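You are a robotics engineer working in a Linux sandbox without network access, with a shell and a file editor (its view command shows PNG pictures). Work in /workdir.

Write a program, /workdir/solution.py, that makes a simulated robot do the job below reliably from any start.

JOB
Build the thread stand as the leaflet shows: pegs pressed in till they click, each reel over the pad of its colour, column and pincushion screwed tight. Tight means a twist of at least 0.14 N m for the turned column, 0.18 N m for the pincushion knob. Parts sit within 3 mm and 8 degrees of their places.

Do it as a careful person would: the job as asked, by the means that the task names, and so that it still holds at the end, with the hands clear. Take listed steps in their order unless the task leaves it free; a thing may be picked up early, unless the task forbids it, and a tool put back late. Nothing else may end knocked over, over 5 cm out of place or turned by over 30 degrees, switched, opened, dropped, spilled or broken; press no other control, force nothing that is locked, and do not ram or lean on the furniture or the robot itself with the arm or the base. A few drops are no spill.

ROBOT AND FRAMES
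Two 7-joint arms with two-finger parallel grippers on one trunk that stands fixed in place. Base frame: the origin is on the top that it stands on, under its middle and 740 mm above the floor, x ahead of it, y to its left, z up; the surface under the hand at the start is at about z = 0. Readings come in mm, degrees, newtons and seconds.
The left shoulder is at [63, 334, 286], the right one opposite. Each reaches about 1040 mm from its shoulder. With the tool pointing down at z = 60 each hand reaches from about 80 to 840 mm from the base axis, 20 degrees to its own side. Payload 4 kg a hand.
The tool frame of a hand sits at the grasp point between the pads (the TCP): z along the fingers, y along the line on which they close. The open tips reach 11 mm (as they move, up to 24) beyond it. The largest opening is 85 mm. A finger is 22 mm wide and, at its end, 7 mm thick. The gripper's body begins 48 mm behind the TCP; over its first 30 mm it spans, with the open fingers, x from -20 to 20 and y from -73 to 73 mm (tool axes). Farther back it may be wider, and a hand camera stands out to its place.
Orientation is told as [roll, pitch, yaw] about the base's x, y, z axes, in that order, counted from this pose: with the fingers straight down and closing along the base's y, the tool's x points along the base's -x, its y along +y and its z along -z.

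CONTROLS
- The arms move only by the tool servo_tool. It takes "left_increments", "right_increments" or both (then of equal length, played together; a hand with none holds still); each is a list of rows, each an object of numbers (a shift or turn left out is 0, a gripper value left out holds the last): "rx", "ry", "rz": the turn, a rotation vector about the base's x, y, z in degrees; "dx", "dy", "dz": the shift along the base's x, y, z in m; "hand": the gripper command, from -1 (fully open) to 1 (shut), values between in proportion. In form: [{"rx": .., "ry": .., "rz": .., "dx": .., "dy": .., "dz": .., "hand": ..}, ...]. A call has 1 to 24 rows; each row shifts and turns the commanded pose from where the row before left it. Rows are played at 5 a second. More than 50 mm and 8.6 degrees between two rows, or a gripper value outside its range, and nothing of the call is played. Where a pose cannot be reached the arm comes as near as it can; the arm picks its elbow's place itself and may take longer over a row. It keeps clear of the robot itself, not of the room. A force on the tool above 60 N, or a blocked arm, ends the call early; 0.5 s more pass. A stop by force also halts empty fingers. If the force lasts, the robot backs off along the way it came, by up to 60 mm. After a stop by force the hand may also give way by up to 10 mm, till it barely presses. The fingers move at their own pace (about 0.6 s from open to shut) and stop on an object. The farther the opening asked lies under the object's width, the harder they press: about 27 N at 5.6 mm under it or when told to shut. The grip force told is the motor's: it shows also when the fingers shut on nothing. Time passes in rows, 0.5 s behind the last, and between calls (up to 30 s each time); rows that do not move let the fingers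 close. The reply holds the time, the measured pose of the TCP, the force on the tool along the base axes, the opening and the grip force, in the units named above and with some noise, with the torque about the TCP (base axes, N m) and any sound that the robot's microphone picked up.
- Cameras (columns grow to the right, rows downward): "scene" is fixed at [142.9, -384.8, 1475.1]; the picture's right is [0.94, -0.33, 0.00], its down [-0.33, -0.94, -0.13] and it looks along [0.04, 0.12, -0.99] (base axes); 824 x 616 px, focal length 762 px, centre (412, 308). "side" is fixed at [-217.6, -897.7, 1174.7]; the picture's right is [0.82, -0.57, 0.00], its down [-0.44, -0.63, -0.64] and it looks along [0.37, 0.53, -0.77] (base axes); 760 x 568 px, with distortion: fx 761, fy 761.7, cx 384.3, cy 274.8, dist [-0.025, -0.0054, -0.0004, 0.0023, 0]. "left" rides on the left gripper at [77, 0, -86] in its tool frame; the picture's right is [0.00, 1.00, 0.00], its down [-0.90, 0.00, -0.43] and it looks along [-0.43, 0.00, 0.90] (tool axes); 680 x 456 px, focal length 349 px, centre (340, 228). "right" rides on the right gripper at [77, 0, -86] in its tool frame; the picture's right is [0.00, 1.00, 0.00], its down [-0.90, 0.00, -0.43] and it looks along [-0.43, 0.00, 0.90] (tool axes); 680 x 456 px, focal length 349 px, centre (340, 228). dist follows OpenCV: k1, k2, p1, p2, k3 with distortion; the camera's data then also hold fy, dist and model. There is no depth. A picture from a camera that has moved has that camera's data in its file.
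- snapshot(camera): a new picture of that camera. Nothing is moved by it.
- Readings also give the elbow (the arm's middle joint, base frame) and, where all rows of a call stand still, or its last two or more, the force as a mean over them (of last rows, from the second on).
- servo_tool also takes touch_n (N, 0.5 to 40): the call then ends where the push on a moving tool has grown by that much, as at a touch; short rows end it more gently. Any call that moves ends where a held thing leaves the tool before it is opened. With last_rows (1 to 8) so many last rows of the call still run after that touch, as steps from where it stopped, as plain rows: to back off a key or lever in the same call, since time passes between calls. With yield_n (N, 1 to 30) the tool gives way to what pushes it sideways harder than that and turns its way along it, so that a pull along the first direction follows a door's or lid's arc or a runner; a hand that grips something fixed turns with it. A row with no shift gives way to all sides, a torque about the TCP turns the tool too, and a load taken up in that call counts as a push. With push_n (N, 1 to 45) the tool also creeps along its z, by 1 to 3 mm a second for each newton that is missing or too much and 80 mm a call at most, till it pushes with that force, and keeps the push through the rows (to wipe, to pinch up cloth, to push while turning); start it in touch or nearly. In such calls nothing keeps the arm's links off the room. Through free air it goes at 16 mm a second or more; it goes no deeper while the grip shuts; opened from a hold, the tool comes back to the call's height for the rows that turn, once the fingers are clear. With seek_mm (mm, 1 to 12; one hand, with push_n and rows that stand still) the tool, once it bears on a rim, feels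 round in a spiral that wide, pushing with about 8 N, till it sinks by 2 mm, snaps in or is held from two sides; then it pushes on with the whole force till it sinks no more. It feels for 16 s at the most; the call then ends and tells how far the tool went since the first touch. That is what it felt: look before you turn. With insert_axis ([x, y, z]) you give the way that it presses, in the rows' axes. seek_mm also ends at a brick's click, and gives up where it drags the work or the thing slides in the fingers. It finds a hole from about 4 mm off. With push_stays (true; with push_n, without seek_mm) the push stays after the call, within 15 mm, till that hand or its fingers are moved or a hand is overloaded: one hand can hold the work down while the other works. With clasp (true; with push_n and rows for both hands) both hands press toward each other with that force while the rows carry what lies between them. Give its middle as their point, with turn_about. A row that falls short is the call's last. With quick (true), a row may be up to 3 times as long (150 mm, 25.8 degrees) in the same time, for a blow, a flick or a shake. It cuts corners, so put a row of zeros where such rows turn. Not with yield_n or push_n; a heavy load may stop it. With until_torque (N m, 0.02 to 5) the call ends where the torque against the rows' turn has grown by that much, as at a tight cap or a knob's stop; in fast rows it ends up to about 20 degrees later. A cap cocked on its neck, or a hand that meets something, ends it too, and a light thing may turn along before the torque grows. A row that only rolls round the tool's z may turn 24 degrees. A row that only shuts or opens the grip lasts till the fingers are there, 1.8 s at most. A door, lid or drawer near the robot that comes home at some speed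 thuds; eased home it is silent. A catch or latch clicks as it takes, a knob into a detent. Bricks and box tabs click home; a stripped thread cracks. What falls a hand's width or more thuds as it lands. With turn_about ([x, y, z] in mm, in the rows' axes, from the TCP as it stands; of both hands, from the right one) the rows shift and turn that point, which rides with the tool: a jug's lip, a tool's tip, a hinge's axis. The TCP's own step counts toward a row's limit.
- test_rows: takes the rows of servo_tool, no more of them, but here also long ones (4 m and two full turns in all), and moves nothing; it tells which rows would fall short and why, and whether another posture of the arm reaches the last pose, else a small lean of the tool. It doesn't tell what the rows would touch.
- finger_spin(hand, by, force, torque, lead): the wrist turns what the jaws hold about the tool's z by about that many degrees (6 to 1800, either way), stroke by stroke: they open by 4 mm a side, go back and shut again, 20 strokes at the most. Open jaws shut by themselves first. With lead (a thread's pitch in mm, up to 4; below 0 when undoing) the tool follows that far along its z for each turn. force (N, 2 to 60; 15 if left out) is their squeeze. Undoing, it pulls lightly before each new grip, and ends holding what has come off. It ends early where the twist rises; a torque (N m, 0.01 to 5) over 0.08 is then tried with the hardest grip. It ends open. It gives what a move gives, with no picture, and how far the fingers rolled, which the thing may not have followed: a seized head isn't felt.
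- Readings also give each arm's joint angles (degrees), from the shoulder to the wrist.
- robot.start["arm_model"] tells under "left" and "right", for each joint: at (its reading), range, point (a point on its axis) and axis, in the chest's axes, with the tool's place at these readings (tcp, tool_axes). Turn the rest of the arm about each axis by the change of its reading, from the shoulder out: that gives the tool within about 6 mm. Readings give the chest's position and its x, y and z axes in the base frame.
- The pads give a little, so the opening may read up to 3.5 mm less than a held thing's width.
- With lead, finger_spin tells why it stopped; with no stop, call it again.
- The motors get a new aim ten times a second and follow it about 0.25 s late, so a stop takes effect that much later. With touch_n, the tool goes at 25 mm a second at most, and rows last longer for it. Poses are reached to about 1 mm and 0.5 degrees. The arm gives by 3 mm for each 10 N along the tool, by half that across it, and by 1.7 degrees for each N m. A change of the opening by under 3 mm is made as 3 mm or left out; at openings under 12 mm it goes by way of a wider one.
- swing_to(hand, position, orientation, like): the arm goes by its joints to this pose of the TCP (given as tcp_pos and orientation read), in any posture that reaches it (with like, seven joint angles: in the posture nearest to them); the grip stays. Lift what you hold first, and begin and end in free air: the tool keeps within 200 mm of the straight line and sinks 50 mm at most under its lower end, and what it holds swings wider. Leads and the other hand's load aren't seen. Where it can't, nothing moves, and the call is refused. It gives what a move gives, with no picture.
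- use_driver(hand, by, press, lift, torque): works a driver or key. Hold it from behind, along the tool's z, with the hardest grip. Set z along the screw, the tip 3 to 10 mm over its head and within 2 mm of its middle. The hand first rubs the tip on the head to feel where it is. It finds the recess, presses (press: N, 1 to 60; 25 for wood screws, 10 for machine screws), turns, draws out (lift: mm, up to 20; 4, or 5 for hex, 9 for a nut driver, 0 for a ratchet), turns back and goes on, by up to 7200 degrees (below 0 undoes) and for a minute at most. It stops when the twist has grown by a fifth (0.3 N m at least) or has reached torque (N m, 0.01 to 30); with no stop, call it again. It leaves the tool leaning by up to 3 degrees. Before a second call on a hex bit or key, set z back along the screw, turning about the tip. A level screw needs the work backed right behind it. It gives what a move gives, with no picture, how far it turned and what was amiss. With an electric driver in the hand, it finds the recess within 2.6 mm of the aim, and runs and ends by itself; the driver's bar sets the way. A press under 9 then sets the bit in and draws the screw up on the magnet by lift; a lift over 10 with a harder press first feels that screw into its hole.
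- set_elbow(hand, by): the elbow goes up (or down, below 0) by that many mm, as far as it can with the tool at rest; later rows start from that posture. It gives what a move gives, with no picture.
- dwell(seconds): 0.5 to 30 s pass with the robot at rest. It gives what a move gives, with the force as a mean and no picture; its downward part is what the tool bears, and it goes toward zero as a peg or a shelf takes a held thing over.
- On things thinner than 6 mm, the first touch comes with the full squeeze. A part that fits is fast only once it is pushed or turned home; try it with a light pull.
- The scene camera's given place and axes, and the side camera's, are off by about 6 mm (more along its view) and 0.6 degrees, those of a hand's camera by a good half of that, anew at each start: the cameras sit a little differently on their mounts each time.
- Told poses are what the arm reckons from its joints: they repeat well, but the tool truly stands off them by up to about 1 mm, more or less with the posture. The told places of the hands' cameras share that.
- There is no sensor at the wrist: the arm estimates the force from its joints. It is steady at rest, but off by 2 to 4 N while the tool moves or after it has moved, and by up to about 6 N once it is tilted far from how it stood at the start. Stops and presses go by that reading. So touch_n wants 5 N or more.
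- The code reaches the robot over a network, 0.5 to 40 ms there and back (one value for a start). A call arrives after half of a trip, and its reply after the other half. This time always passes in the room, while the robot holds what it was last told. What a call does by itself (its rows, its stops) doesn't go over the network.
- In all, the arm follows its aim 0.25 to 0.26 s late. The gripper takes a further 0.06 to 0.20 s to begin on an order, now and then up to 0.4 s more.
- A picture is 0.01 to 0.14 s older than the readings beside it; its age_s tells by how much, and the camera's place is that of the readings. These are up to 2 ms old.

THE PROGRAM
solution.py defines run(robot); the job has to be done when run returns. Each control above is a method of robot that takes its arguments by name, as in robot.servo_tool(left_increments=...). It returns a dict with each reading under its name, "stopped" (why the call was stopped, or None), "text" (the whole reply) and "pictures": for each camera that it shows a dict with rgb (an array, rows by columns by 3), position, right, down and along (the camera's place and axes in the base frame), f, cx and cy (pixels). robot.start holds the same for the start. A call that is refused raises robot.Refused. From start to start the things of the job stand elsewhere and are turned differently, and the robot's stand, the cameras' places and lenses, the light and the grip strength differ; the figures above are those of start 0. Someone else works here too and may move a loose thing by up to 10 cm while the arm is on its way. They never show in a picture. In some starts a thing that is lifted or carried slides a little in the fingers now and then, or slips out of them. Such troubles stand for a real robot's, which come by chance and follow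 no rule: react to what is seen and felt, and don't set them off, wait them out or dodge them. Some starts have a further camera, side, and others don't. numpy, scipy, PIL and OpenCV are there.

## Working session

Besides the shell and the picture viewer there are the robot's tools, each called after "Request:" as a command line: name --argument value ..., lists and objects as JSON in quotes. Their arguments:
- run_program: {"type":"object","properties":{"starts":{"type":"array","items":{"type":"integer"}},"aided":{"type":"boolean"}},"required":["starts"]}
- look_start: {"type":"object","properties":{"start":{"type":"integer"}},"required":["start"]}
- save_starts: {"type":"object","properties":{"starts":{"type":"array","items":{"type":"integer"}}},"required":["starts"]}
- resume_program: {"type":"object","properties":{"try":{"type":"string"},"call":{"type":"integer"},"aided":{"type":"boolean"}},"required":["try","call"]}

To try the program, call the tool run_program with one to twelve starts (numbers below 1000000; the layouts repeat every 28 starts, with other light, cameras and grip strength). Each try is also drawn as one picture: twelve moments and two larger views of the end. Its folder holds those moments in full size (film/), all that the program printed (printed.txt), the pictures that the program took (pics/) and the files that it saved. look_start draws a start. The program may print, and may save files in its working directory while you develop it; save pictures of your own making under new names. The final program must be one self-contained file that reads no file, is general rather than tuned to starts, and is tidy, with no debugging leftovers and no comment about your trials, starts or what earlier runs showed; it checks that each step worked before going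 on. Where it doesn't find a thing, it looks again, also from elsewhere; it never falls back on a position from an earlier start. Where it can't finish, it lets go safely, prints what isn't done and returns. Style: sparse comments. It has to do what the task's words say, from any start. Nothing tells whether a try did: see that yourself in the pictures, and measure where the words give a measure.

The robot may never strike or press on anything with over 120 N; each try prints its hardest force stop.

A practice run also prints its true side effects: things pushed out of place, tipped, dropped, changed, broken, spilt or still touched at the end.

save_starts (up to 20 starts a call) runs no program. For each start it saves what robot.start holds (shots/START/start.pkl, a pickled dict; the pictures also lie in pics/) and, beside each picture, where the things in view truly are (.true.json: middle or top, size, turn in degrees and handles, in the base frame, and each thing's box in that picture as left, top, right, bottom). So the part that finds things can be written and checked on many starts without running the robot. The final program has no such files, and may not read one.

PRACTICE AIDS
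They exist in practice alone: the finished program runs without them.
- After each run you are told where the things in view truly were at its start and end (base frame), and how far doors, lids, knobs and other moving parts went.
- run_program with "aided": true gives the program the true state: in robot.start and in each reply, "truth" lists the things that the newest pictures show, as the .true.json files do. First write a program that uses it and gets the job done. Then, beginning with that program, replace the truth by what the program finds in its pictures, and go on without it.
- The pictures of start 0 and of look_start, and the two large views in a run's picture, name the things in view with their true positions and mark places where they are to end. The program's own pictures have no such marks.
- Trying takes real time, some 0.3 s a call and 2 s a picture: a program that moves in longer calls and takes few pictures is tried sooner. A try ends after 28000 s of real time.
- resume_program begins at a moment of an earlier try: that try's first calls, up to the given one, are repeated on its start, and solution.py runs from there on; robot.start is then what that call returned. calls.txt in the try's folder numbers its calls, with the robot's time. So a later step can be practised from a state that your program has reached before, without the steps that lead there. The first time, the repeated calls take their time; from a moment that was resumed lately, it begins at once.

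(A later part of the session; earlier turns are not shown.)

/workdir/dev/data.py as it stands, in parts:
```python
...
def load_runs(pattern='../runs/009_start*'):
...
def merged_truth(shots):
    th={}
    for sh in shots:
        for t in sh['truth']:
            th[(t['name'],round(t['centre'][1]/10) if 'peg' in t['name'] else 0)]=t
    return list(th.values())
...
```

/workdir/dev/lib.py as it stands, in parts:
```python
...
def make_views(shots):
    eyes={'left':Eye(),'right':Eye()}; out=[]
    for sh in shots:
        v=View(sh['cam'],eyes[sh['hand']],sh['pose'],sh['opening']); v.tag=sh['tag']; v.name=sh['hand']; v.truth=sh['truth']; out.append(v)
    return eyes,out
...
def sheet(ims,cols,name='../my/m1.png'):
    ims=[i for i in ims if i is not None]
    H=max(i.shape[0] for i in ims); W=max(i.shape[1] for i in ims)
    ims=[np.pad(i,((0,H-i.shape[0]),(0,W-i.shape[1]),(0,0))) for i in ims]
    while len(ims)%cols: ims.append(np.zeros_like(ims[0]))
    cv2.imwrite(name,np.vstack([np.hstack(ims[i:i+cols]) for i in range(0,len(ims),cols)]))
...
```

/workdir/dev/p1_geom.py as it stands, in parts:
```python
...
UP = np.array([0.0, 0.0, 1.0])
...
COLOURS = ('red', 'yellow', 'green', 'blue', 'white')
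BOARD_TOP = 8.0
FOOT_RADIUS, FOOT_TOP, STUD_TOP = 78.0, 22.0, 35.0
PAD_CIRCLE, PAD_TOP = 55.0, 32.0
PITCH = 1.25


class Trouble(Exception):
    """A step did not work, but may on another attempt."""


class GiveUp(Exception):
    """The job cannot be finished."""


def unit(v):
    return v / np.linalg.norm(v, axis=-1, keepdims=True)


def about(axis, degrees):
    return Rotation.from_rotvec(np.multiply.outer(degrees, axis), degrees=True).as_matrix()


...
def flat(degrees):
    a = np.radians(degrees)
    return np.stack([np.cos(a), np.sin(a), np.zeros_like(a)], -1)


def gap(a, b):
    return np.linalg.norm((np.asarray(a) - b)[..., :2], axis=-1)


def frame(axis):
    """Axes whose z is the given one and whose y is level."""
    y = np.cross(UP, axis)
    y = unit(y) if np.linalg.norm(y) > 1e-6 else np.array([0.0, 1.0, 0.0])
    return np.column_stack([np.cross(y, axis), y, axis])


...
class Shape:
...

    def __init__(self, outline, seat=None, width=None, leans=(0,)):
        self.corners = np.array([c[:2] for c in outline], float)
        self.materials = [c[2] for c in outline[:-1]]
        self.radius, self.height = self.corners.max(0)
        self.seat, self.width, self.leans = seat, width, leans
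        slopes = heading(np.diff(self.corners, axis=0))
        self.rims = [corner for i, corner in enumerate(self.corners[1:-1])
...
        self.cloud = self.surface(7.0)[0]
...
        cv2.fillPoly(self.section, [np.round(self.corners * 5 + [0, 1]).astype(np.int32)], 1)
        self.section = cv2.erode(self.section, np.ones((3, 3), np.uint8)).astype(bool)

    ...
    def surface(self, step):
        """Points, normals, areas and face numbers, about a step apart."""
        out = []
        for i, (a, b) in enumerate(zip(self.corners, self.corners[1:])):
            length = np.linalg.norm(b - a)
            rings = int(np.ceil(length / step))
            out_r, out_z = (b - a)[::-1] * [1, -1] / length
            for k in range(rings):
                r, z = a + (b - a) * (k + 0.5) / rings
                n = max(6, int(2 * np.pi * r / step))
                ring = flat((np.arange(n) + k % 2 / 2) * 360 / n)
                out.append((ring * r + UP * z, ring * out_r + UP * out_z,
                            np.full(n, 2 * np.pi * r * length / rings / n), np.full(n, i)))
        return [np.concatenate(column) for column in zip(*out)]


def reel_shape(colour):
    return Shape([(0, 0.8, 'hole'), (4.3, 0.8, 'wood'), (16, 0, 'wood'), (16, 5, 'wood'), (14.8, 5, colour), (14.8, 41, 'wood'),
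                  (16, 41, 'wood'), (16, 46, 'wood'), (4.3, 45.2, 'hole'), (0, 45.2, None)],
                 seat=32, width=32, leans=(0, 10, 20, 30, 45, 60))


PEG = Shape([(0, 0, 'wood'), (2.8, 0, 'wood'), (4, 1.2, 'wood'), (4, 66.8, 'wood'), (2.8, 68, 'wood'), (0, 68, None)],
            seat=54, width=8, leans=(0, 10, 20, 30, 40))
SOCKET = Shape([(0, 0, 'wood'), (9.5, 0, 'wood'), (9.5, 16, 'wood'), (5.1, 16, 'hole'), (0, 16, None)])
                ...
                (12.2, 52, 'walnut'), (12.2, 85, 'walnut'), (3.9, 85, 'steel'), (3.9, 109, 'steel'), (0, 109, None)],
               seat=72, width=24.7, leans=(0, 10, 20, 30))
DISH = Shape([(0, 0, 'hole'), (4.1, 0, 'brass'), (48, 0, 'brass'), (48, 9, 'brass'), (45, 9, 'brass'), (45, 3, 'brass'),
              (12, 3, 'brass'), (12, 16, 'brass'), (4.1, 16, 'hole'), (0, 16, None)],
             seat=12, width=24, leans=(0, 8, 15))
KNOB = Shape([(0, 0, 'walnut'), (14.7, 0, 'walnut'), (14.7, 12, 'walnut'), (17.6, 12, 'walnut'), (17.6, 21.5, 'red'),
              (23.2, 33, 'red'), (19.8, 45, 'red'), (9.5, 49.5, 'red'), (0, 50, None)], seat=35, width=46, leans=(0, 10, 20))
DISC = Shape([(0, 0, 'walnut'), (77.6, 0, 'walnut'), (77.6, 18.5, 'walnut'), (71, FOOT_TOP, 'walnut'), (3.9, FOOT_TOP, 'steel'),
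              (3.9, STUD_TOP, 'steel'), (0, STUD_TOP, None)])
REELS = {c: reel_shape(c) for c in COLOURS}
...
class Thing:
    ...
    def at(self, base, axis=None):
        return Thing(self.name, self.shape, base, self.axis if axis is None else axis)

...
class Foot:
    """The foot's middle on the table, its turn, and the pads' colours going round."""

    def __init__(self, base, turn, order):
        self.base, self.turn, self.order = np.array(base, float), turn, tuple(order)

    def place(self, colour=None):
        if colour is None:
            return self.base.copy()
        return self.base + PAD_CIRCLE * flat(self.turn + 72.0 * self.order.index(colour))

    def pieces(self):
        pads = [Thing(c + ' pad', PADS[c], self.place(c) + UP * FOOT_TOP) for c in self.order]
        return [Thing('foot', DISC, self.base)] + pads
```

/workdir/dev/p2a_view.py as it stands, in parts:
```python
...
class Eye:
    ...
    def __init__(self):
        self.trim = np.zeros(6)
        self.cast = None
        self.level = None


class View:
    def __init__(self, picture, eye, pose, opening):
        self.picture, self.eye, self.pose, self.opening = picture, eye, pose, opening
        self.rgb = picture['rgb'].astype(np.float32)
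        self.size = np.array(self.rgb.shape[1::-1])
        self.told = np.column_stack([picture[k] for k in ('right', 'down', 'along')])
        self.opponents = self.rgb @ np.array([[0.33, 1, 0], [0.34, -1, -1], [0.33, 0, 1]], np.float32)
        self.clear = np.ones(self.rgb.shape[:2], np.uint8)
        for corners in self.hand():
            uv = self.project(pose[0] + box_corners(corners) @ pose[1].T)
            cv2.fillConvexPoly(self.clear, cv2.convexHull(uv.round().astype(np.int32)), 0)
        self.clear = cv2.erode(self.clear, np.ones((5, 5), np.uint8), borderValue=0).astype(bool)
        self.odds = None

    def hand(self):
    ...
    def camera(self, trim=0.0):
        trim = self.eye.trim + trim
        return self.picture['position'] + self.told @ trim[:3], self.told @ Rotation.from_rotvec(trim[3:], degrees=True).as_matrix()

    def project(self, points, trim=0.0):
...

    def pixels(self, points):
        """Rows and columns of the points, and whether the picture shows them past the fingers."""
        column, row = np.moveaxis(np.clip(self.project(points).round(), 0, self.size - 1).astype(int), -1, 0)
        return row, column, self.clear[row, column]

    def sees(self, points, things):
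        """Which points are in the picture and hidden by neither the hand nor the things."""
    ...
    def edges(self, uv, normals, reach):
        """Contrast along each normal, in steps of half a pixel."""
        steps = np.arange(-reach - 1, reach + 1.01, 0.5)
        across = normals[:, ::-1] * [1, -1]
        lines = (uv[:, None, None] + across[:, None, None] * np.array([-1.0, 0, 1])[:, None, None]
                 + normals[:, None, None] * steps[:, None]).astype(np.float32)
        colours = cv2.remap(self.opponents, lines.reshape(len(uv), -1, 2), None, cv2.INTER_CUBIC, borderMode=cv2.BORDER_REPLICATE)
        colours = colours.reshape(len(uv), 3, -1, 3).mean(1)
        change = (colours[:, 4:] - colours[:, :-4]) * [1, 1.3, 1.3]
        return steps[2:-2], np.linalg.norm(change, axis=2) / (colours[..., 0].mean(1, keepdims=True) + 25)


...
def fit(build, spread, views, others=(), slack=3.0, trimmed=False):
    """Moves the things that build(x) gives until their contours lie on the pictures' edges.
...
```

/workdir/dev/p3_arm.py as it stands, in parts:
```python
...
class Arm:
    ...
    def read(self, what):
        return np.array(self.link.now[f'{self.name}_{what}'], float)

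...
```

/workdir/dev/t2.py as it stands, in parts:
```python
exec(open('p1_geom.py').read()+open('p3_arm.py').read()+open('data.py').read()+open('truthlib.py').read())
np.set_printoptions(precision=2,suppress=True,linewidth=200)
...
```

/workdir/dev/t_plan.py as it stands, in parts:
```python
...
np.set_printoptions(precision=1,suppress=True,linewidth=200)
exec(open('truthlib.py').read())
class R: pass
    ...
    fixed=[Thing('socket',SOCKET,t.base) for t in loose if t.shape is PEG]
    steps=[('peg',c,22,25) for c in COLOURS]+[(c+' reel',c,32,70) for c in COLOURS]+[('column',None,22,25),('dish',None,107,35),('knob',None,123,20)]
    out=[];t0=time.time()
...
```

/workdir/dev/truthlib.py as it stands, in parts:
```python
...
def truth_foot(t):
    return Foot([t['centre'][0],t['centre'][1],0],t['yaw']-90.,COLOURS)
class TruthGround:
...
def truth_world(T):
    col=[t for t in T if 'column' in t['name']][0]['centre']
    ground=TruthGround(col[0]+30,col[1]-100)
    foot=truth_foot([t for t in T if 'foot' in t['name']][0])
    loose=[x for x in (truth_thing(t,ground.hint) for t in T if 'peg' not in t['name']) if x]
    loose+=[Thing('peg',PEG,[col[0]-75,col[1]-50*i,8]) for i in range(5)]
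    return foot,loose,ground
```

```bash
cd /workdir/dev; python3 - <<'E'
s=open('p2a_view.py').read()
s=s.replace('''        self.rgb = picture['rgb'].astype(np.float32)
        self.size = np.array(self.rgb.shape[1::-1])
''','''        self.rgb = picture['rgb']
        self.size = np.array(self.rgb.shape[1::-1])
''')
s=s.replace('''        self.opponents = self.rgb @ np.array([[0.33, 1, 0], [0.34, -1, -1], [0.33, 0, 1]], np.float32)
''','')
s=s.replace('''        self.odds = None
''','''        self.labels = self.odds = None
''')
s=s.replace('''        colours = cv2.remap(self.opponents, lines.reshape(len(uv), -1, 2), None, cv2.INTER_CUBIC, borderMode=cv2.BORDER_REPLICATE)
        colours = colours.reshape(len(uv), 3, -1, 3).mean(1)
        change = (colours[:, 4:] - colours[:, :-4]) * [1, 1.3, 1.3]
''','''        colours = cv2.remap(self.rgb, lines.reshape(len(uv), -1, 2), None, cv2.INTER_CUBIC, borderMode=cv2.BORDER_REPLICATE)
        colours = colours.reshape(len(uv), 3, -1, 3).mean(1) @ np.array([[1 / 3, 1.3, 0], [1 / 3, -1.3, -1.3], [1 / 3, 0, 1.3]])
        change = colours[:, 4:] - colours[:, :-4]
''')
s=s.replace('''        self.cast = None
        self.level = None
''','''        self.tints = np.zeros((160, 160))
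        self.level = np.log(125.0)
''')
s=s.replace('''    def pixels(self, points):''','''    def below(self, height):
        """Where each pixel's ray meets a level plane."""
        place, axes = self.camera()
        rows, columns = np.indices(self.rgb.shape[:2], np.float32) + 0.5
        lens = self.picture
        rays = np.dstack([columns - lens['cx'], rows - lens['cy'], 0 * rows + lens['f']]) @ axes.T.astype(np.float32)
        return place.astype(np.float32) + rays * np.float32(place[2] - height) / np.maximum(-rays[..., 2:], 1)

    def pixels(self, points):''')
open('p2a_view.py','w').write(s)
s=open('p1_geom.py').read()
s=s.replace('''    def __init__(self, outline, seat=None, width=None, leans=(0,)):''','''    def __init__(self, outline, key=None, rests=(0,), seat=None, width=None, leans=(0,)):''')
s=s.replace('''        self.seat, self.width, self.leans = seat, width, leans
''','''        self.key, self.rests = key, rests
        self.seat, self.width, self.leans = seat, width, leans
''')
s=s.replace("self.cloud = self.surface(7.0)[0]\n","self.cloud = self.surface(7.0)[0]\n        self.patches = self.surface(np.clip(self.radius / 4, 3.0, 10.0))\n")
s=s.replace("                 seat=32, width=32,","                 key=colour, rests=(0, 90), seat=32, width=32,")
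s=s.replace("            seat=54, width=8,","            key='wood', rests=(0, 90), seat=54, width=8,")
s=s.replace("               seat=72, width=24.7,","               key='walnut', rests=(0, 90), seat=72, width=24.7,")
s=s.replace("             seat=12, width=24,","             key='brass', seat=12, width=24,")
s=s.replace("(0, 50, None)], seat=35,","(0, 50, None)],\n             key='red', rests=(0, 76), seat=35,")
s=s.replace("(3.9, STUD_TOP, 'steel'), (0, STUD_TOP, None)])","(3.9, STUD_TOP, 'steel'), (0, STUD_TOP, None)], key='walnut')")
s=s.replace('''                out.append((ring * r + UP * z, ring * out_r + UP * out_z,
                            np.full(n, 2 * np.pi * r * length / rings / n), np.full(n, i)))''','''                out.append((ring * r + UP * z, ring * out_r + UP * out_z, np.full(n, 2 * np.pi * r * length / rings / n),
                            np.full(n, list(MATERIALS).index(self.materials[i]))))''')
s=s.replace('"""Points, normals, areas and face numbers, about a step apart."""','"""Points, normals, areas and material numbers, about a step apart."""')
s=s.replace('''PITCH = 1.25
''','''PITCH = 1.25

# log red/green, log blue/green and log brightness over the table's; then the spreads of saturation, hue and brightness
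MATERIALS = {
    'table': (-0.08, 0.00, -0.05, 0.02, 0.02, 0.30), 'tray': (-0.13, 0.15, 0.10, 0.025, 0.02, 0.30),
    'wood': (0.18, -0.30, -0.10, 0.06, 0.03, 0.35), 'walnut': (0.15, -0.02, -0.75, 0.11, 0.09, 0.30),
    'brass': (0.22, -0.80, -0.15, 0.22, 0.06, 0.45), 'steel': (0.00, 0.03, -0.05, 0.04, 0.04, 0.40),
    'hole': (0.20, -0.30, -1.60, 0.40, 0.35, 0.50), 'red': (0.72, -0.06, -0.70, 0.24, 0.07, 0.35),
    'yellow': (0.20, -0.85, -0.50, 0.25, 0.05, 0.35), 'green': (-0.30, -0.40, -0.80, 0.16, 0.10, 0.35),
    'blue': (-0.18, 0.45, -0.80, 0.14, 0.09, 0.38), 'white': (0.04, -0.06, -0.10, 0.05, 0.03, 0.35),
    'red pad': (0.82, 0.00, -0.25, 0.18, 0.03, 0.25), 'yellow pad': (0.17, -0.93, 0.08, 0.22, 0.04, 0.20),
    'green pad': (-0.43, -0.39, -0.35, 0.13, 0.04, 0.25), 'blue pad': (-0.28, 0.52, -0.25, 0.11, 0.04, 0.22),
    'white pad': (0.00, 0.00, 0.38, 0.025, 0.025, 0.18)}
''')
s=s.replace('''    def __init__(self, base, turn, order):
        self.base, self.turn, self.order = np.array(base, float), turn, tuple(order)
''','''    def __init__(self, base, turn):
        self.base, self.turn = np.array(base, float), turn
''').replace("self.order.index(colour)","COLOURS.index(colour)").replace("for c in self.order]","for c in COLOURS]").replace('''"""The foot's middle on the table, its turn, and the pads' colours going round."""''','''"""The foot's middle on the table and the heading of its first pad."""''')
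open('p1_geom.py','w').write(s)
s=open('truthlib.py').read().replace("t['yaw']-90.,COLOURS)","t['yaw']-90.)"); open('truthlib.py','w').write(s)
E
cat > p2b_find.py <<'E'


# ---------------------------------------------------------------- finding things

NAMES = list(MATERIALS)
CELL = 5.0
CELLS = np.moveaxis(np.mgrid[-80:640:CELL, -1000:1100:CELL, 0:1][..., 0], 0, -1)


def tones(view):
    soft = cv2.GaussianBlur(view.rgb.astype(np.float32), (0, 0), 0.8) + 4
    return np.log(soft[..., 0] / soft[..., 1]), np.log(soft[..., 2] / soft[..., 1]), np.log(soft.mean(2))


def note_tints(view):
    """Counts the tints of the ground before the robot, from which the camera's cast follows."""
    a, b, _ = tones(view)
    ground = view.below(0)
    front = view.clear & (abs(ground[..., 0] - 220) < 200) & (abs(ground[..., 1]) < 450)
    view.eye.tints += np.histogram2d(a[front], b[front], 160, [[-0.8, 0.8]] * 2)[0]


def cast(eye):
    mass = np.sqrt(ndimage.gaussian_filter(eye.tints, 1.5))
    votes = sum(weight * ndimage.shift(mass, -100 * np.array(MATERIALS[name][:2]), order=1)
                for name, weight in (('table', 1.5), ('tray', 1), ('wood', 1)))[45:115, 45:115]
    return (np.array(np.unravel_index(votes.argmax(), votes.shape)) - 34.5) / 100


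def likelihoods(view):
    a, b, light = tones(view)
    a, b = (tone - np.float32(shift) for tone, shift in zip((a, b), cast(view.eye)))
    table = view.clear & (np.hypot(a - MATERIALS['table'][0], b - MATERIALS['table'][1]) < 0.03)
    if table.sum() > 4000:
        view.eye.level = np.median(light[table])
    light -= view.eye.level
    for a0, b0, light0, rich, hue, bright in MATERIALS.values():
        cos, sin = (float(f(np.arctan2(b0, a0))) for f in (np.cos, np.sin))
        da, db = a - a0, b - b0
        far = ((da * cos + db * sin) / rich) ** 2 + ((db * cos - da * sin) / hue) ** 2 + ((light - light0) / bright) ** 2
        yield (1 + far / 6) ** -4.5 / (rich * hue * bright) + 0.5


def labels(view):
    if view.labels is None:
        view.labels, best = np.zeros(view.clear.shape, np.uint8), 0
        for number, chance in enumerate(likelihoods(view)):
            view.labels[chance > best] = number
            best = np.maximum(best, chance)
    return view.labels


def odds(view, ground):
    """For each material and pixel, tenths of the log odds that it shows this material and not the ground."""
    if view.odds is None:
        chances = np.array([chance.astype(np.float16) for chance in likelihoods(view)])
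        table, tray, wood = (chances[NAMES.index(name)] for name in ('table', 'tray', 'wood'))
        bare = np.maximum(np.maximum(table, tray), wood * ground.on_board('wood', view.below(BOARD_TOP), 6))
        other = 0.8 * bare.astype(np.float32) + 0.2 * chances.mean(0, np.float32)
        view.odds = np.array([(10 * np.clip(np.log(chance / other), -2, 3) * view.clear).astype(np.int8) for chance in chances])
    return view.odds


class Ground:
    """The table's side edges, the leaflet's lower edge and the two boards, as the views show them."""

    def __init__(self, views):
        votes, seen = np.zeros((len(NAMES), *CELLS.shape[:2])), np.zeros(CELLS.shape[:2])
        for view in views:
            row, column, clear = view.pixels(CELLS + UP * BOARD_TOP / 2)
            votes += clear & (labels(view)[row, column] == np.arange(len(NAMES))[:, None, None])
            seen += clear
        share = dict(zip(NAMES, votes / np.maximum(seen, 1)))
        x, y = CELLS[:, 0, 0], CELLS[0, :, 1]
        table = (share['table'] > 0.4)[x > 100].sum(0) * CELL
        strips, _ = ndimage.label(ndimage.binary_closing(table > 50, np.ones(65)))
        span = y[strips == np.bincount(strips[abs(y) < 330]).argmax()]
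        self.right, self.left = min(span.min(), -380), max(span.max(), 380)
        inside = (CELLS[..., 1] > self.right) & (CELLS[..., 1] < self.left)
        self.boards = {}
        for name in ('tray', 'wood'):
            mask = ndimage.binary_fill_holes(ndimage.binary_closing(inside & (share[name] > 0.4), np.ones((3, 3))))
            patches, count = ndimage.label(ndimage.binary_opening(mask, np.ones((10, 10))))
            if count:
                patch = CELLS[patches == 1 + np.bincount(patches.ravel())[1:].argmax()]
                middle, size, turn = cv2.minAreaRect(patch[:, :2].astype(np.float32))
                self.boards[name] = np.array(middle), np.array(size) / 2 + CELL / 2, about(UP, turn)[:2, :2]
        paper = ndimage.binary_closing(share['white pad'] + share['white'] + share['steel'] > 0.5, np.ones((1, 9)))
        rows = x[((paper & inside & (abs(CELLS[..., 1] - self.middle()) < 300)).sum(1) * CELL > 150) & (x > 250)]
        self.far = max(self.corners()[:, 0].max(), rows.min() - 25 if len(rows) else 0)

    def corners(self):
        signs = np.array([[1, 1], [1, -1], [-1, 1], [-1, -1]])
        return np.concatenate([middle + (signs * half) @ axes.T for middle, half, axes in self.boards.values()] or [[[300, 0]]])

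    def middle(self):
        return self.corners()[:, 1].mean()

    def on_board(self, name, points, margin):
        if name not in self.boards:
            return np.zeros(points.shape[:-1], bool)
        middle, half, axes = self.boards[name]
        return (abs((points[..., :2] - middle) @ axes) < half + margin).all(-1)

    def height(self, points, margin=4.0):
        return BOARD_TOP * (self.on_board('tray', points, margin) | self.on_board('wood', points, margin))

    def holds(self, points, margin=0.0):
        y = points[..., 1]
        return (points[..., 0] < self.far + 25 - margin) & (y > self.right + margin) & (y < self.left - margin)

    def spots(self):
        """Places on the bare table, away from its edges and the boards."""
        cells = CELLS[::5, ::5].reshape(-1, 3)
        return cells[self.holds(cells, 80) & (self.height(cells, 40) == 0) & (cells[:, 0] > 80)]


def evidence(things, view, ground, shifts, others=()):
    """The things' patches that the view shows: their area, and their summed odds at each shift along the ground."""
    place = view.camera()[0]
    columns = []
    for thing in things:
        points, normals, areas, materials = thing.shape.patches
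        axes = frame(thing.axis)
        points = thing.base + points @ axes.T
        facing = (unit(place - points) * (normals @ axes.T)).sum(1)
        columns.append([column[facing > 0.1] for column in (points, areas * facing, materials)])
    points, areas, materials = (np.concatenate(column) for column in zip(*columns))
    seen = view.sees(points, [*things, *others])
    middle = things[0].middle
    uv = view.project(points[seen]) + (view.project(middle + shifts) - view.project(middle))[:, None]
    column, row = np.moveaxis(np.clip(uv.round(), 0, view.size - 1).astype(int), -1, 0)
    return areas[seen].sum(), odds(view, ground)[materials[seen], row, column] @ areas[seen] / 10


def best_views(views, point, others, most=4):
    """The nearest views that show the point."""
    probes = point + 12 * np.concatenate([flat(np.arange(4) * 90.0), [UP]])
    shown = [(view.sees(probes, others).mean() / np.linalg.norm(view.camera()[0] - point), i) for i, view in enumerate(views)]
    return [views[i] for worth, i in sorted(shown, reverse=True)[:most] if worth > 0]


def likeness(things, views, ground, others=()):
    """The mean odds over what the views show of the things, and that area."""
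    area, total = np.sum([[area, total[0]] for area, total in
                          (evidence(things, view, ground, np.zeros((1, 3)), others) for view in views)], 0)
    return total / max(area, 1.0), area / len(views)


def seeds(shape, views, ground, region, others, most):
    """Places where the views show the shape's chief material."""
    found = np.zeros(CELLS.shape[:2])
    cells = CELLS[region] + UP * ground.height(CELLS[region], 0)[:, None]
    for height in {shape.height / 2, min(shape.radius, shape.height / 2)}:
        votes, seen = 0.0, 0.5
        for view in views:
            row, column, clear = view.pixels(cells + UP * height)
            votes, seen = votes + np.maximum(odds(view, ground)[NAMES.index(shape.key), row, column] - 5, 0), seen + clear
        found[region] = np.maximum(found[region], votes / seen)
    found = ndimage.gaussian_filter(found, max(shape.radius / 2, 3) / CELL)
    for other in others:
        found[gap(CELLS, other.middle) < 0.8 * other.shape.radius * (other.shape is not DISC)] = 0
    peaks = (found == ndimage.maximum_filter(found, 5)) & (found > 1) & region
    return CELLS[peaks][np.argsort(-found[peaks])[:most]]


def candidates(postures, views, ground, region, others, most=5):
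    """For each likely place the best of the postures (lists of things round the origin), the best first."""
    shape = postures[0][0].shape
    step = np.clip(shape.radius / 7, 2.0, 4.0)
    shifts = np.mgrid[-6:7, -6:7, 0:1].reshape(3, -1).T * step
    found = []
    for seed in seeds(shape, views, ground, region, others, most):
        seed = seed + UP * ground.height(seed, 0)
        near = [other for other in others if gap(other.middle, seed) < 160]
        chosen = best_views(views, seed + UP * shape.height / 2, [other for other in near if other.shape is not DISC])
        options = []
        for posture in postures if chosen else []:
            things = [thing.at(thing.base + seed) for thing in posture]
            total = sum(evidence(things, view, ground, shifts, near)[1] for view in chosen) / len(chosen)
            options.append((total.max(), [thing.at(thing.base + shifts[total.argmax()]) for thing in things], chosen, near))
        found += sorted(options, key=lambda option: -option[0])[:1]
    return sorted(found, key=lambda option: -option[0])


def resting(name, shape):
    """The ways in which a loose part can stand or lie round the origin."""
    for tilt in shape.rests:
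        for turn in np.arange(0, 180 if shape is PEG or shape in REELS.values() else 360, 15.0) if tilt else [0.0]:
            axis = about(flat(turn), tilt) @ UP
            lowest = (shape.corners @ [-np.sin(np.radians(tilt)), axis[2]]).min()
            thing = Thing(name, shape, -axis * [1, 1, 0] * shape.height / 2 - UP * lowest, axis)
            yield [thing, Thing('socket', SOCKET, thing.base)] if shape is PEG and not tilt else [thing]


def refine(things, views, others, shift=3.0, rise=2.0, tilt=8.0):
    """Fits a part, and whatever stands upright with it, to the edges."""
    part, axes = things[0], frame(things[0].axis)

    def build(x):
        axis = unit(part.axis + axes[:, :2] @ np.radians(x[3:]))
        return [part.at(part.middle + x[:3] - axis * part.shape.height / 2, axis)] + [t.at(t.base + x[:3]) for t in things[1:]]

    x, _, support = fit(build, [shift, shift, rise, tilt, tilt], views, others, slack=shift)
    return build(x), support
E
cat > t8.py <<'E'
exec(open('lib.py').read())
R=load_runs(); ims=[]
for s,shots in R.items():
    if sys.argv[1:] and str(s) not in sys.argv[1:]: continue
    eyes,views=make_views(shots); T=merged_truth(shots); foot,loose,g=truth_world(T)
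    views=[v for v in views if v.tag[0]!='F']; t0=time.time()
    for v in views: note_tints(v)
    G=Ground(views); lf=[t for t in T if 'leaflet' in t['name']]
    print(s,[cast(e) for e in eyes.values()],'R %d/%d L %d/%d far %d/%d'%(G.right,g.right,G.left,g.left,G.far,lf[0]['centre'][0]-97),*[f'{k}{b[0]-g.b[i]}{b[1]*2}' for i,(k,b) in enumerate(G.boards.items())],'%.1fs'%(time.time()-t0))
    if s in (57,60,66):
        pal=np.array([(120,140,120),(230,190,150),(90,170,220),(30,50,90),(0,140,180),(160,160,160),(0,0,0),(0,0,200),(0,210,210),(0,130,0),(200,0,0),(220,220,220),(60,60,255),(0,255,255),(0,220,0),(255,80,80),(255,255,255)],np.uint8)
        for v in views:
            if v.tag=='B': ims+=[v.rgb[::-1,::-1,::-1],pal[labels(v)][::-1,::-1]]
sheet([cv2.resize(i,None,fx=.7,fy=.7,interpolation=cv2.INTER_AREA) for i in ims],4)
E
python3 t8.py
```

```text
56 [array([0.01, 0.01]), array([ 0.01, -0.01])] R -810/-800 L 485/500 far 457/514 tray[-5.  0.][275. 265.] wood[-2.5  2.5][270. 260.] 0.6s
57 [array([ 0.01, -0.07]), array([-0.01, -0.09])] R -455/-450 L 830/850 far 445/468 tray[0. 5.][275. 265.] wood[0.  2.5][280. 265.] 0.5s
58 [array([-0.01, -0.07]), array([ 0.03, -0.1 ])] R -705/-700 L 570/600 far 457/506 tray[-5. -0.][255. 265.] wood[-2.5 -5. ][260. 275.] 0.5s
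59 [array([-0.14,  0.04]), array([ 0.04, -0.07])] R -515/-500 L 775/800 far 462/492 tray[-2.5  2.5][270. 270.] wood[-5.  -2.5][270. 265.] 0.6s
60 [array([ 0.01, -0.04]), array([ 0.04, -0.1 ])] R -655/-650 L 620/650 far 412/434 tray[0.  2.5][270. 265.] wood[-2.5 -0. ][260. 265.] 0.4s
62 [array([-0.01, -0.06]), array([ 0.03, -0.07])] R -760/-750 L 530/550 far 415/442 tray[-5.  -2.5][280. 265.] wood[-5.   2.5][265. 270.] 0.5s
63 [array([-0.01, -0.03]), array([-0.01, -0.01])] R -760/-750 L 530/550 far 407/460 tray[-2.5  0. ][260. 275.] wood[-2.5  2.5][270. 260.] 0.5s
65 [array([ 0.09, -0.12]), array([ 0.01, -0.07])] R -710/-700 L 575/600 far 465/492 tray[-0. -0.][265. 275.] wood[0. 0.][275. 265.] 0.6s
66 [array([ 0.04, -0.12]), array([ 0.03, -0.06])] R -410/-400 L 880/900 far 360/387 tray[-5. -0.][265. 275.] wood[-10.  35.][265. 275.] 0.6s
67 [array([ 0.04, -0.07]), array([ 0.07, -0.07])] R -760/-750 L 530/550 far 425/451 tray[-2.5 -2.5][280. 270.] wood[-2.5 -2.5][270. 280.] 0.5s
```

View /workdir/my/m1.png

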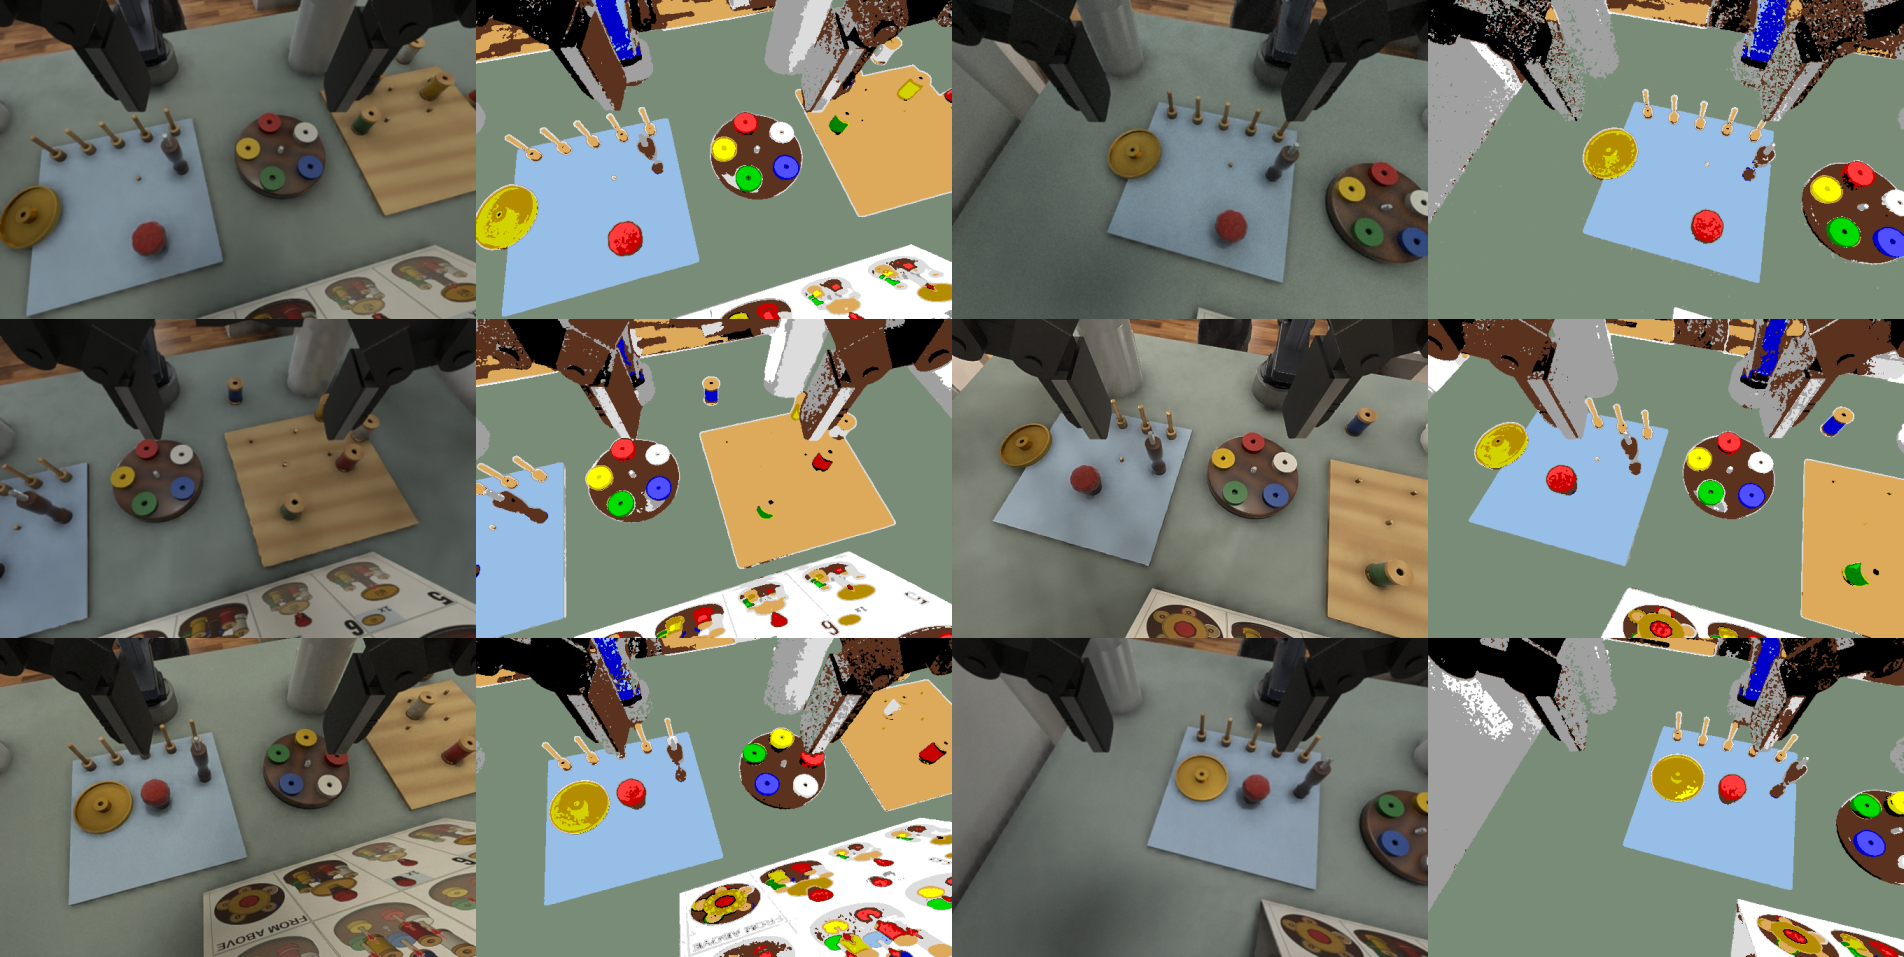

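```bash
cd /workdir; ls; ls dev; wc -l dev/p*.py; cat dev/p1_geom.py
```

```text
dev
my
pics
runs
shots
solution.py
start0
base0.py
colours.pkl
data.py
e1.py
e2.py
e3.py
e4.py
e5.py
lib.py
meas.py
mont.py
ortho.py
p1_geom.py
p2a_view.py
p2b_find.py
p3_arm.py
p4_plan.py
pr.sh
s1.py
shapefit.py
t0.py
t1.py
t2.py
t3.py
t4.py
t5.py
t6.out
t6.py
t7.py
t8.py
t_plan.py
truthlib.py
worlds.pkl
  212 dev/p1_geom.py
  151 dev/p2a_view.py
  205 dev/p2b_find.py
  195 dev/p3_arm.py
  179 dev/p4_plan.py
  942 total
"""Builds the thread stand: five pegs, five reels, the column, the pin dish and the pincushion knob.

Lengths are in mm, angles in degrees. Every part is a solid of revolution, placed by the middle of its
underside (base) and its axis. A pose of a hand is a pair (TCP position, matrix of the tool's axes).
"""
import itertools

import cv2
import numpy as np
from scipy import ndimage
from scipy.optimize import least_squares
from scipy.spatial.transform import Rotation

UP = np.array([0.0, 0.0, 1.0])
LEVEL = np.diag([-1.0, 1.0, -1.0])
DOWNWARD = np.diag([1.0, -1.0, -1.0])

COLOURS = ('red', 'yellow', 'green', 'blue', 'white')
BOARD_TOP = 8.0
FOOT_RADIUS, FOOT_TOP, STUD_TOP = 78.0, 22.0, 35.0
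PAD_CIRCLE, PAD_TOP = 55.0, 32.0
PITCH = 1.25

# log red/green, log blue/green and log brightness over the table's; then the spreads of saturation, hue and brightness
MATERIALS = {
    'table': (-0.08, 0.00, -0.05, 0.02, 0.02, 0.30), 'tray': (-0.13, 0.15, 0.10, 0.025, 0.02, 0.30),
    'wood': (0.18, -0.30, -0.10, 0.06, 0.03, 0.35), 'walnut': (0.15, -0.02, -0.75, 0.11, 0.09, 0.30),
    'brass': (0.22, -0.80, -0.15, 0.22, 0.06, 0.45), 'steel': (0.00, 0.03, -0.05, 0.04, 0.04, 0.40),
    'hole': (0.20, -0.30, -1.60, 0.40, 0.35, 0.50), 'red': (0.72, -0.06, -0.70, 0.24, 0.07, 0.35),
    'yellow': (0.20, -0.85, -0.50, 0.25, 0.05, 0.35), 'green': (-0.30, -0.40, -0.80, 0.16, 0.10, 0.35),
    'blue': (-0.18, 0.45, -0.80, 0.14, 0.09, 0.38), 'white': (0.04, -0.06, -0.10, 0.05, 0.03, 0.35),
    'red pad': (0.82, 0.00, -0.25, 0.18, 0.03, 0.25), 'yellow pad': (0.17, -0.93, 0.08, 0.22, 0.04, 0.20),
    'green pad': (-0.43, -0.39, -0.35, 0.13, 0.04, 0.25), 'blue pad': (-0.28, 0.52, -0.25, 0.11, 0.04, 0.22),
    'white pad': (0.00, 0.00, 0.38, 0.025, 0.025, 0.18)}


class Trouble(Exception):
    """A step did not work, but may on another attempt."""


class GiveUp(Exception):
    """The job cannot be finished."""


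def unit(v):
    return v / np.linalg.norm(v, axis=-1, keepdims=True)


def about(axis, degrees):
    return Rotation.from_rotvec(np.multiply.outer(degrees, axis), degrees=True).as_matrix()


def rotvec(R):
    return Rotation.from_matrix(R).as_rotvec(degrees=True)


def angle(a, b):
    return np.degrees(np.arccos(np.clip(np.dot(a, b), -1, 1)))


def wrap(degrees):
    return (degrees + 180) % 360 - 180


def heading(v):
    return np.degrees(np.arctan2(v[..., 1], v[..., 0]))


def flat(degrees):
    a = np.radians(degrees)
    return np.stack([np.cos(a), np.sin(a), np.zeros_like(a)], -1)


def gap(a, b):
    return np.linalg.norm((np.asarray(a) - b)[..., :2], axis=-1)


def frame(axis):
    """Axes whose z is the given one and whose y is level."""
    y = np.cross(UP, axis)
    y = unit(y) if np.linalg.norm(y) > 1e-6 else np.array([0.0, 1.0, 0.0])
    return np.column_stack([np.cross(y, axis), y, axis])


def align(a, b):
    """The smallest turn that takes direction a to direction b."""
    n = np.cross(a, b)
    return about(unit(n), angle(a, b)) if np.linalg.norm(n) > 1e-9 else np.eye(3)


class Shape:
    """Outline: (radius, height, material up to the next corner), from the underside out, up and in."""

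    def __init__(self, outline, key=None, rests=(0,), seat=None, width=None, leans=(0,)):
        self.corners = np.array([c[:2] for c in outline], float)
        self.materials = [c[2] for c in outline[:-1]]
        self.radius, self.height = self.corners.max(0)
        self.key, self.rests = key, rests
        self.seat, self.width, self.leans = seat, width, leans
        slopes = heading(np.diff(self.corners, axis=0))
        self.rims = [corner for i, corner in enumerate(self.corners[1:-1])
                     if wrap(slopes[i + 1] - slopes[i]) > 38 or self.materials[i] != self.materials[i + 1]]
        self.cloud = self.surface(7.0)[0]
        self.patches = self.surface(np.clip(self.radius / 4, 3.0, 10.0))
        self.section = np.zeros((int(self.height * 5) + 5, int(self.radius * 5) + 5), np.uint8)
        cv2.fillPoly(self.section, [np.round(self.corners * 5 + [0, 1]).astype(np.int32)], 1)
        self.section = cv2.erode(self.section, np.ones((3, 3), np.uint8)).astype(bool)

    def contains(self, local):
        rows, columns = self.section.shape
        return self.section[np.clip(local[..., 2] * 5 + 1.5, 0, rows - 1).astype(int),
                            np.minimum(np.hypot(local[..., 0], local[..., 1]) * 5 + 0.5, columns - 1).astype(int)]

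    def surface(self, step):
        """Points, normals, areas and material numbers, about a step apart."""
        out = []
        for i, (a, b) in enumerate(zip(self.corners, self.corners[1:])):
            length = np.linalg.norm(b - a)
            rings = int(np.ceil(length / step))
            out_r, out_z = (b - a)[::-1] * [1, -1] / length
            for k in range(rings):
                r, z = a + (b - a) * (k + 0.5) / rings
                n = max(6, int(2 * np.pi * r / step))
                ring = flat((np.arange(n) + k % 2 / 2) * 360 / n)
                out.append((ring * r + UP * z, ring * out_r + UP * out_z, np.full(n, 2 * np.pi * r * length / rings / n),
                            np.full(n, list(MATERIALS).index(self.materials[i]))))
        return [np.concatenate(column) for column in zip(*out)]


def reel_shape(colour):
    return Shape([(0, 0.8, 'hole'), (4.3, 0.8, 'wood'), (16, 0, 'wood'), (16, 5, 'wood'), (14.8, 5, colour), (14.8, 41, 'wood'),
                  (16, 41, 'wood'), (16, 46, 'wood'), (4.3, 45.2, 'hole'), (0, 45.2, None)],
                 key=colour, rests=(0, 90), seat=32, width=32, leans=(0, 10, 20, 30, 45, 60))


PEG = Shape([(0, 0, 'wood'), (2.8, 0, 'wood'), (4, 1.2, 'wood'), (4, 66.8, 'wood'), (2.8, 68, 'wood'), (0, 68, None)],
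            key='wood', rests=(0, 90), seat=54, width=8, leans=(0, 10, 20, 30, 40))
SOCKET = Shape([(0, 0, 'wood'), (9.5, 0, 'wood'), (9.5, 16, 'wood'), (5.1, 16, 'hole'), (0, 16, None)])
COLUMN = Shape([(0, 0, 'walnut'), (11.8, 0, 'walnut'), (11.8, 16, 'walnut'), (8.8, 22, 'walnut'), (8.8, 45, 'walnut'),
                (12.2, 52, 'walnut'), (12.2, 85, 'walnut'), (3.9, 85, 'steel'), (3.9, 109, 'steel'), (0, 109, None)],
               key='walnut', rests=(0, 90), seat=72, width=24.7, leans=(0, 10, 20, 30))
DISH = Shape([(0, 0, 'hole'), (4.1, 0, 'brass'), (48, 0, 'brass'), (48, 9, 'brass'), (45, 9, 'brass'), (45, 3, 'brass'),
              (12, 3, 'brass'), (12, 16, 'brass'), (4.1, 16, 'hole'), (0, 16, None)],
             key='brass', seat=12, width=24, leans=(0, 8, 15))
KNOB = Shape([(0, 0, 'walnut'), (14.7, 0, 'walnut'), (14.7, 12, 'walnut'), (17.6, 12, 'walnut'), (17.6, 21.5, 'red'),
              (23.2, 33, 'red'), (19.8, 45, 'red'), (9.5, 49.5, 'red'), (0, 50, None)],
             key='red', rests=(0, 76), seat=35, width=46, leans=(0, 10, 20))
DISC = Shape([(0, 0, 'walnut'), (77.6, 0, 'walnut'), (77.6, 18.5, 'walnut'), (71, FOOT_TOP, 'walnut'), (3.9, FOOT_TOP, 'steel'),
              (3.9, STUD_TOP, 'steel'), (0, STUD_TOP, None)], key='walnut')
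REELS = {c: reel_shape(c) for c in COLOURS}
PADS = {c: Shape([(0, 0, c), (19.6, 0, c), (19.6, 10, c + ' pad'), (4.1, 9.2, 'hole'), (0, 9.2, None)]) for c in COLOURS}


class Thing:
    def __init__(self, name, shape, base, axis=UP):
        self.name, self.shape = name, shape
        self.base, self.axis = np.array(base, float), np.array(axis, float)

    def at(self, base, axis=None):
        return Thing(self.name, self.shape, base, self.axis if axis is None else axis)

    def carried(self, pose):
        return self.at(pose[0] + pose[1] @ self.base, pose[1] @ self.axis)

    def relative(self, pose):
        return self.at((self.base - pose[0]) @ pose[1], self.axis @ pose[1])

    def flipped(self):
        return self.at(self.top, -self.axis)

    @property
    def top(self):
        return self.base + self.axis * self.shape.height

    @property
    def middle(self):
        return self.base + self.axis * self.shape.height / 2

    @property
    def tilt(self):
        return angle(self.axis, UP)

    def cloud(self):
        return self.base + self.shape.cloud @ frame(self.axis).T

    def hides(self, points, eye):
        """Which of the points lie behind this thing, seen from the eye."""
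        axes = frame(self.axis)
        local, rays = (points - self.base) @ axes, unit(eye - points) @ axes
        reach = np.hypot(self.shape.radius, self.shape.height / 2)
        offset = UP * self.shape.height / 2 - local
        nearest = (offset * rays).sum(1)
        hidden = ((offset ** 2).sum(1) - nearest ** 2 < reach ** 2) & (nearest > -reach)
        steps = np.maximum(nearest[hidden] - reach, 0.8)[:, None] + np.arange(0, 2 * reach, 1.5)
        hidden[hidden] = self.shape.contains(local[hidden, None] + rays[hidden, None] * steps[..., None]).any(1)
        return hidden


class Foot:
    """The foot's middle on the table and the heading of its first pad."""

    def __init__(self, base, turn):
        self.base, self.turn = np.array(base, float), turn

    def place(self, colour=None):
        if colour is None:
            return self.base.copy()
        return self.base + PAD_CIRCLE * flat(self.turn + 72.0 * COLOURS.index(colour))

    def pieces(self):
        pads = [Thing(c + ' pad', PADS[c], self.place(c) + UP * FOOT_TOP) for c in COLOURS]
        return [Thing('foot', DISC, self.base)] + pads
```

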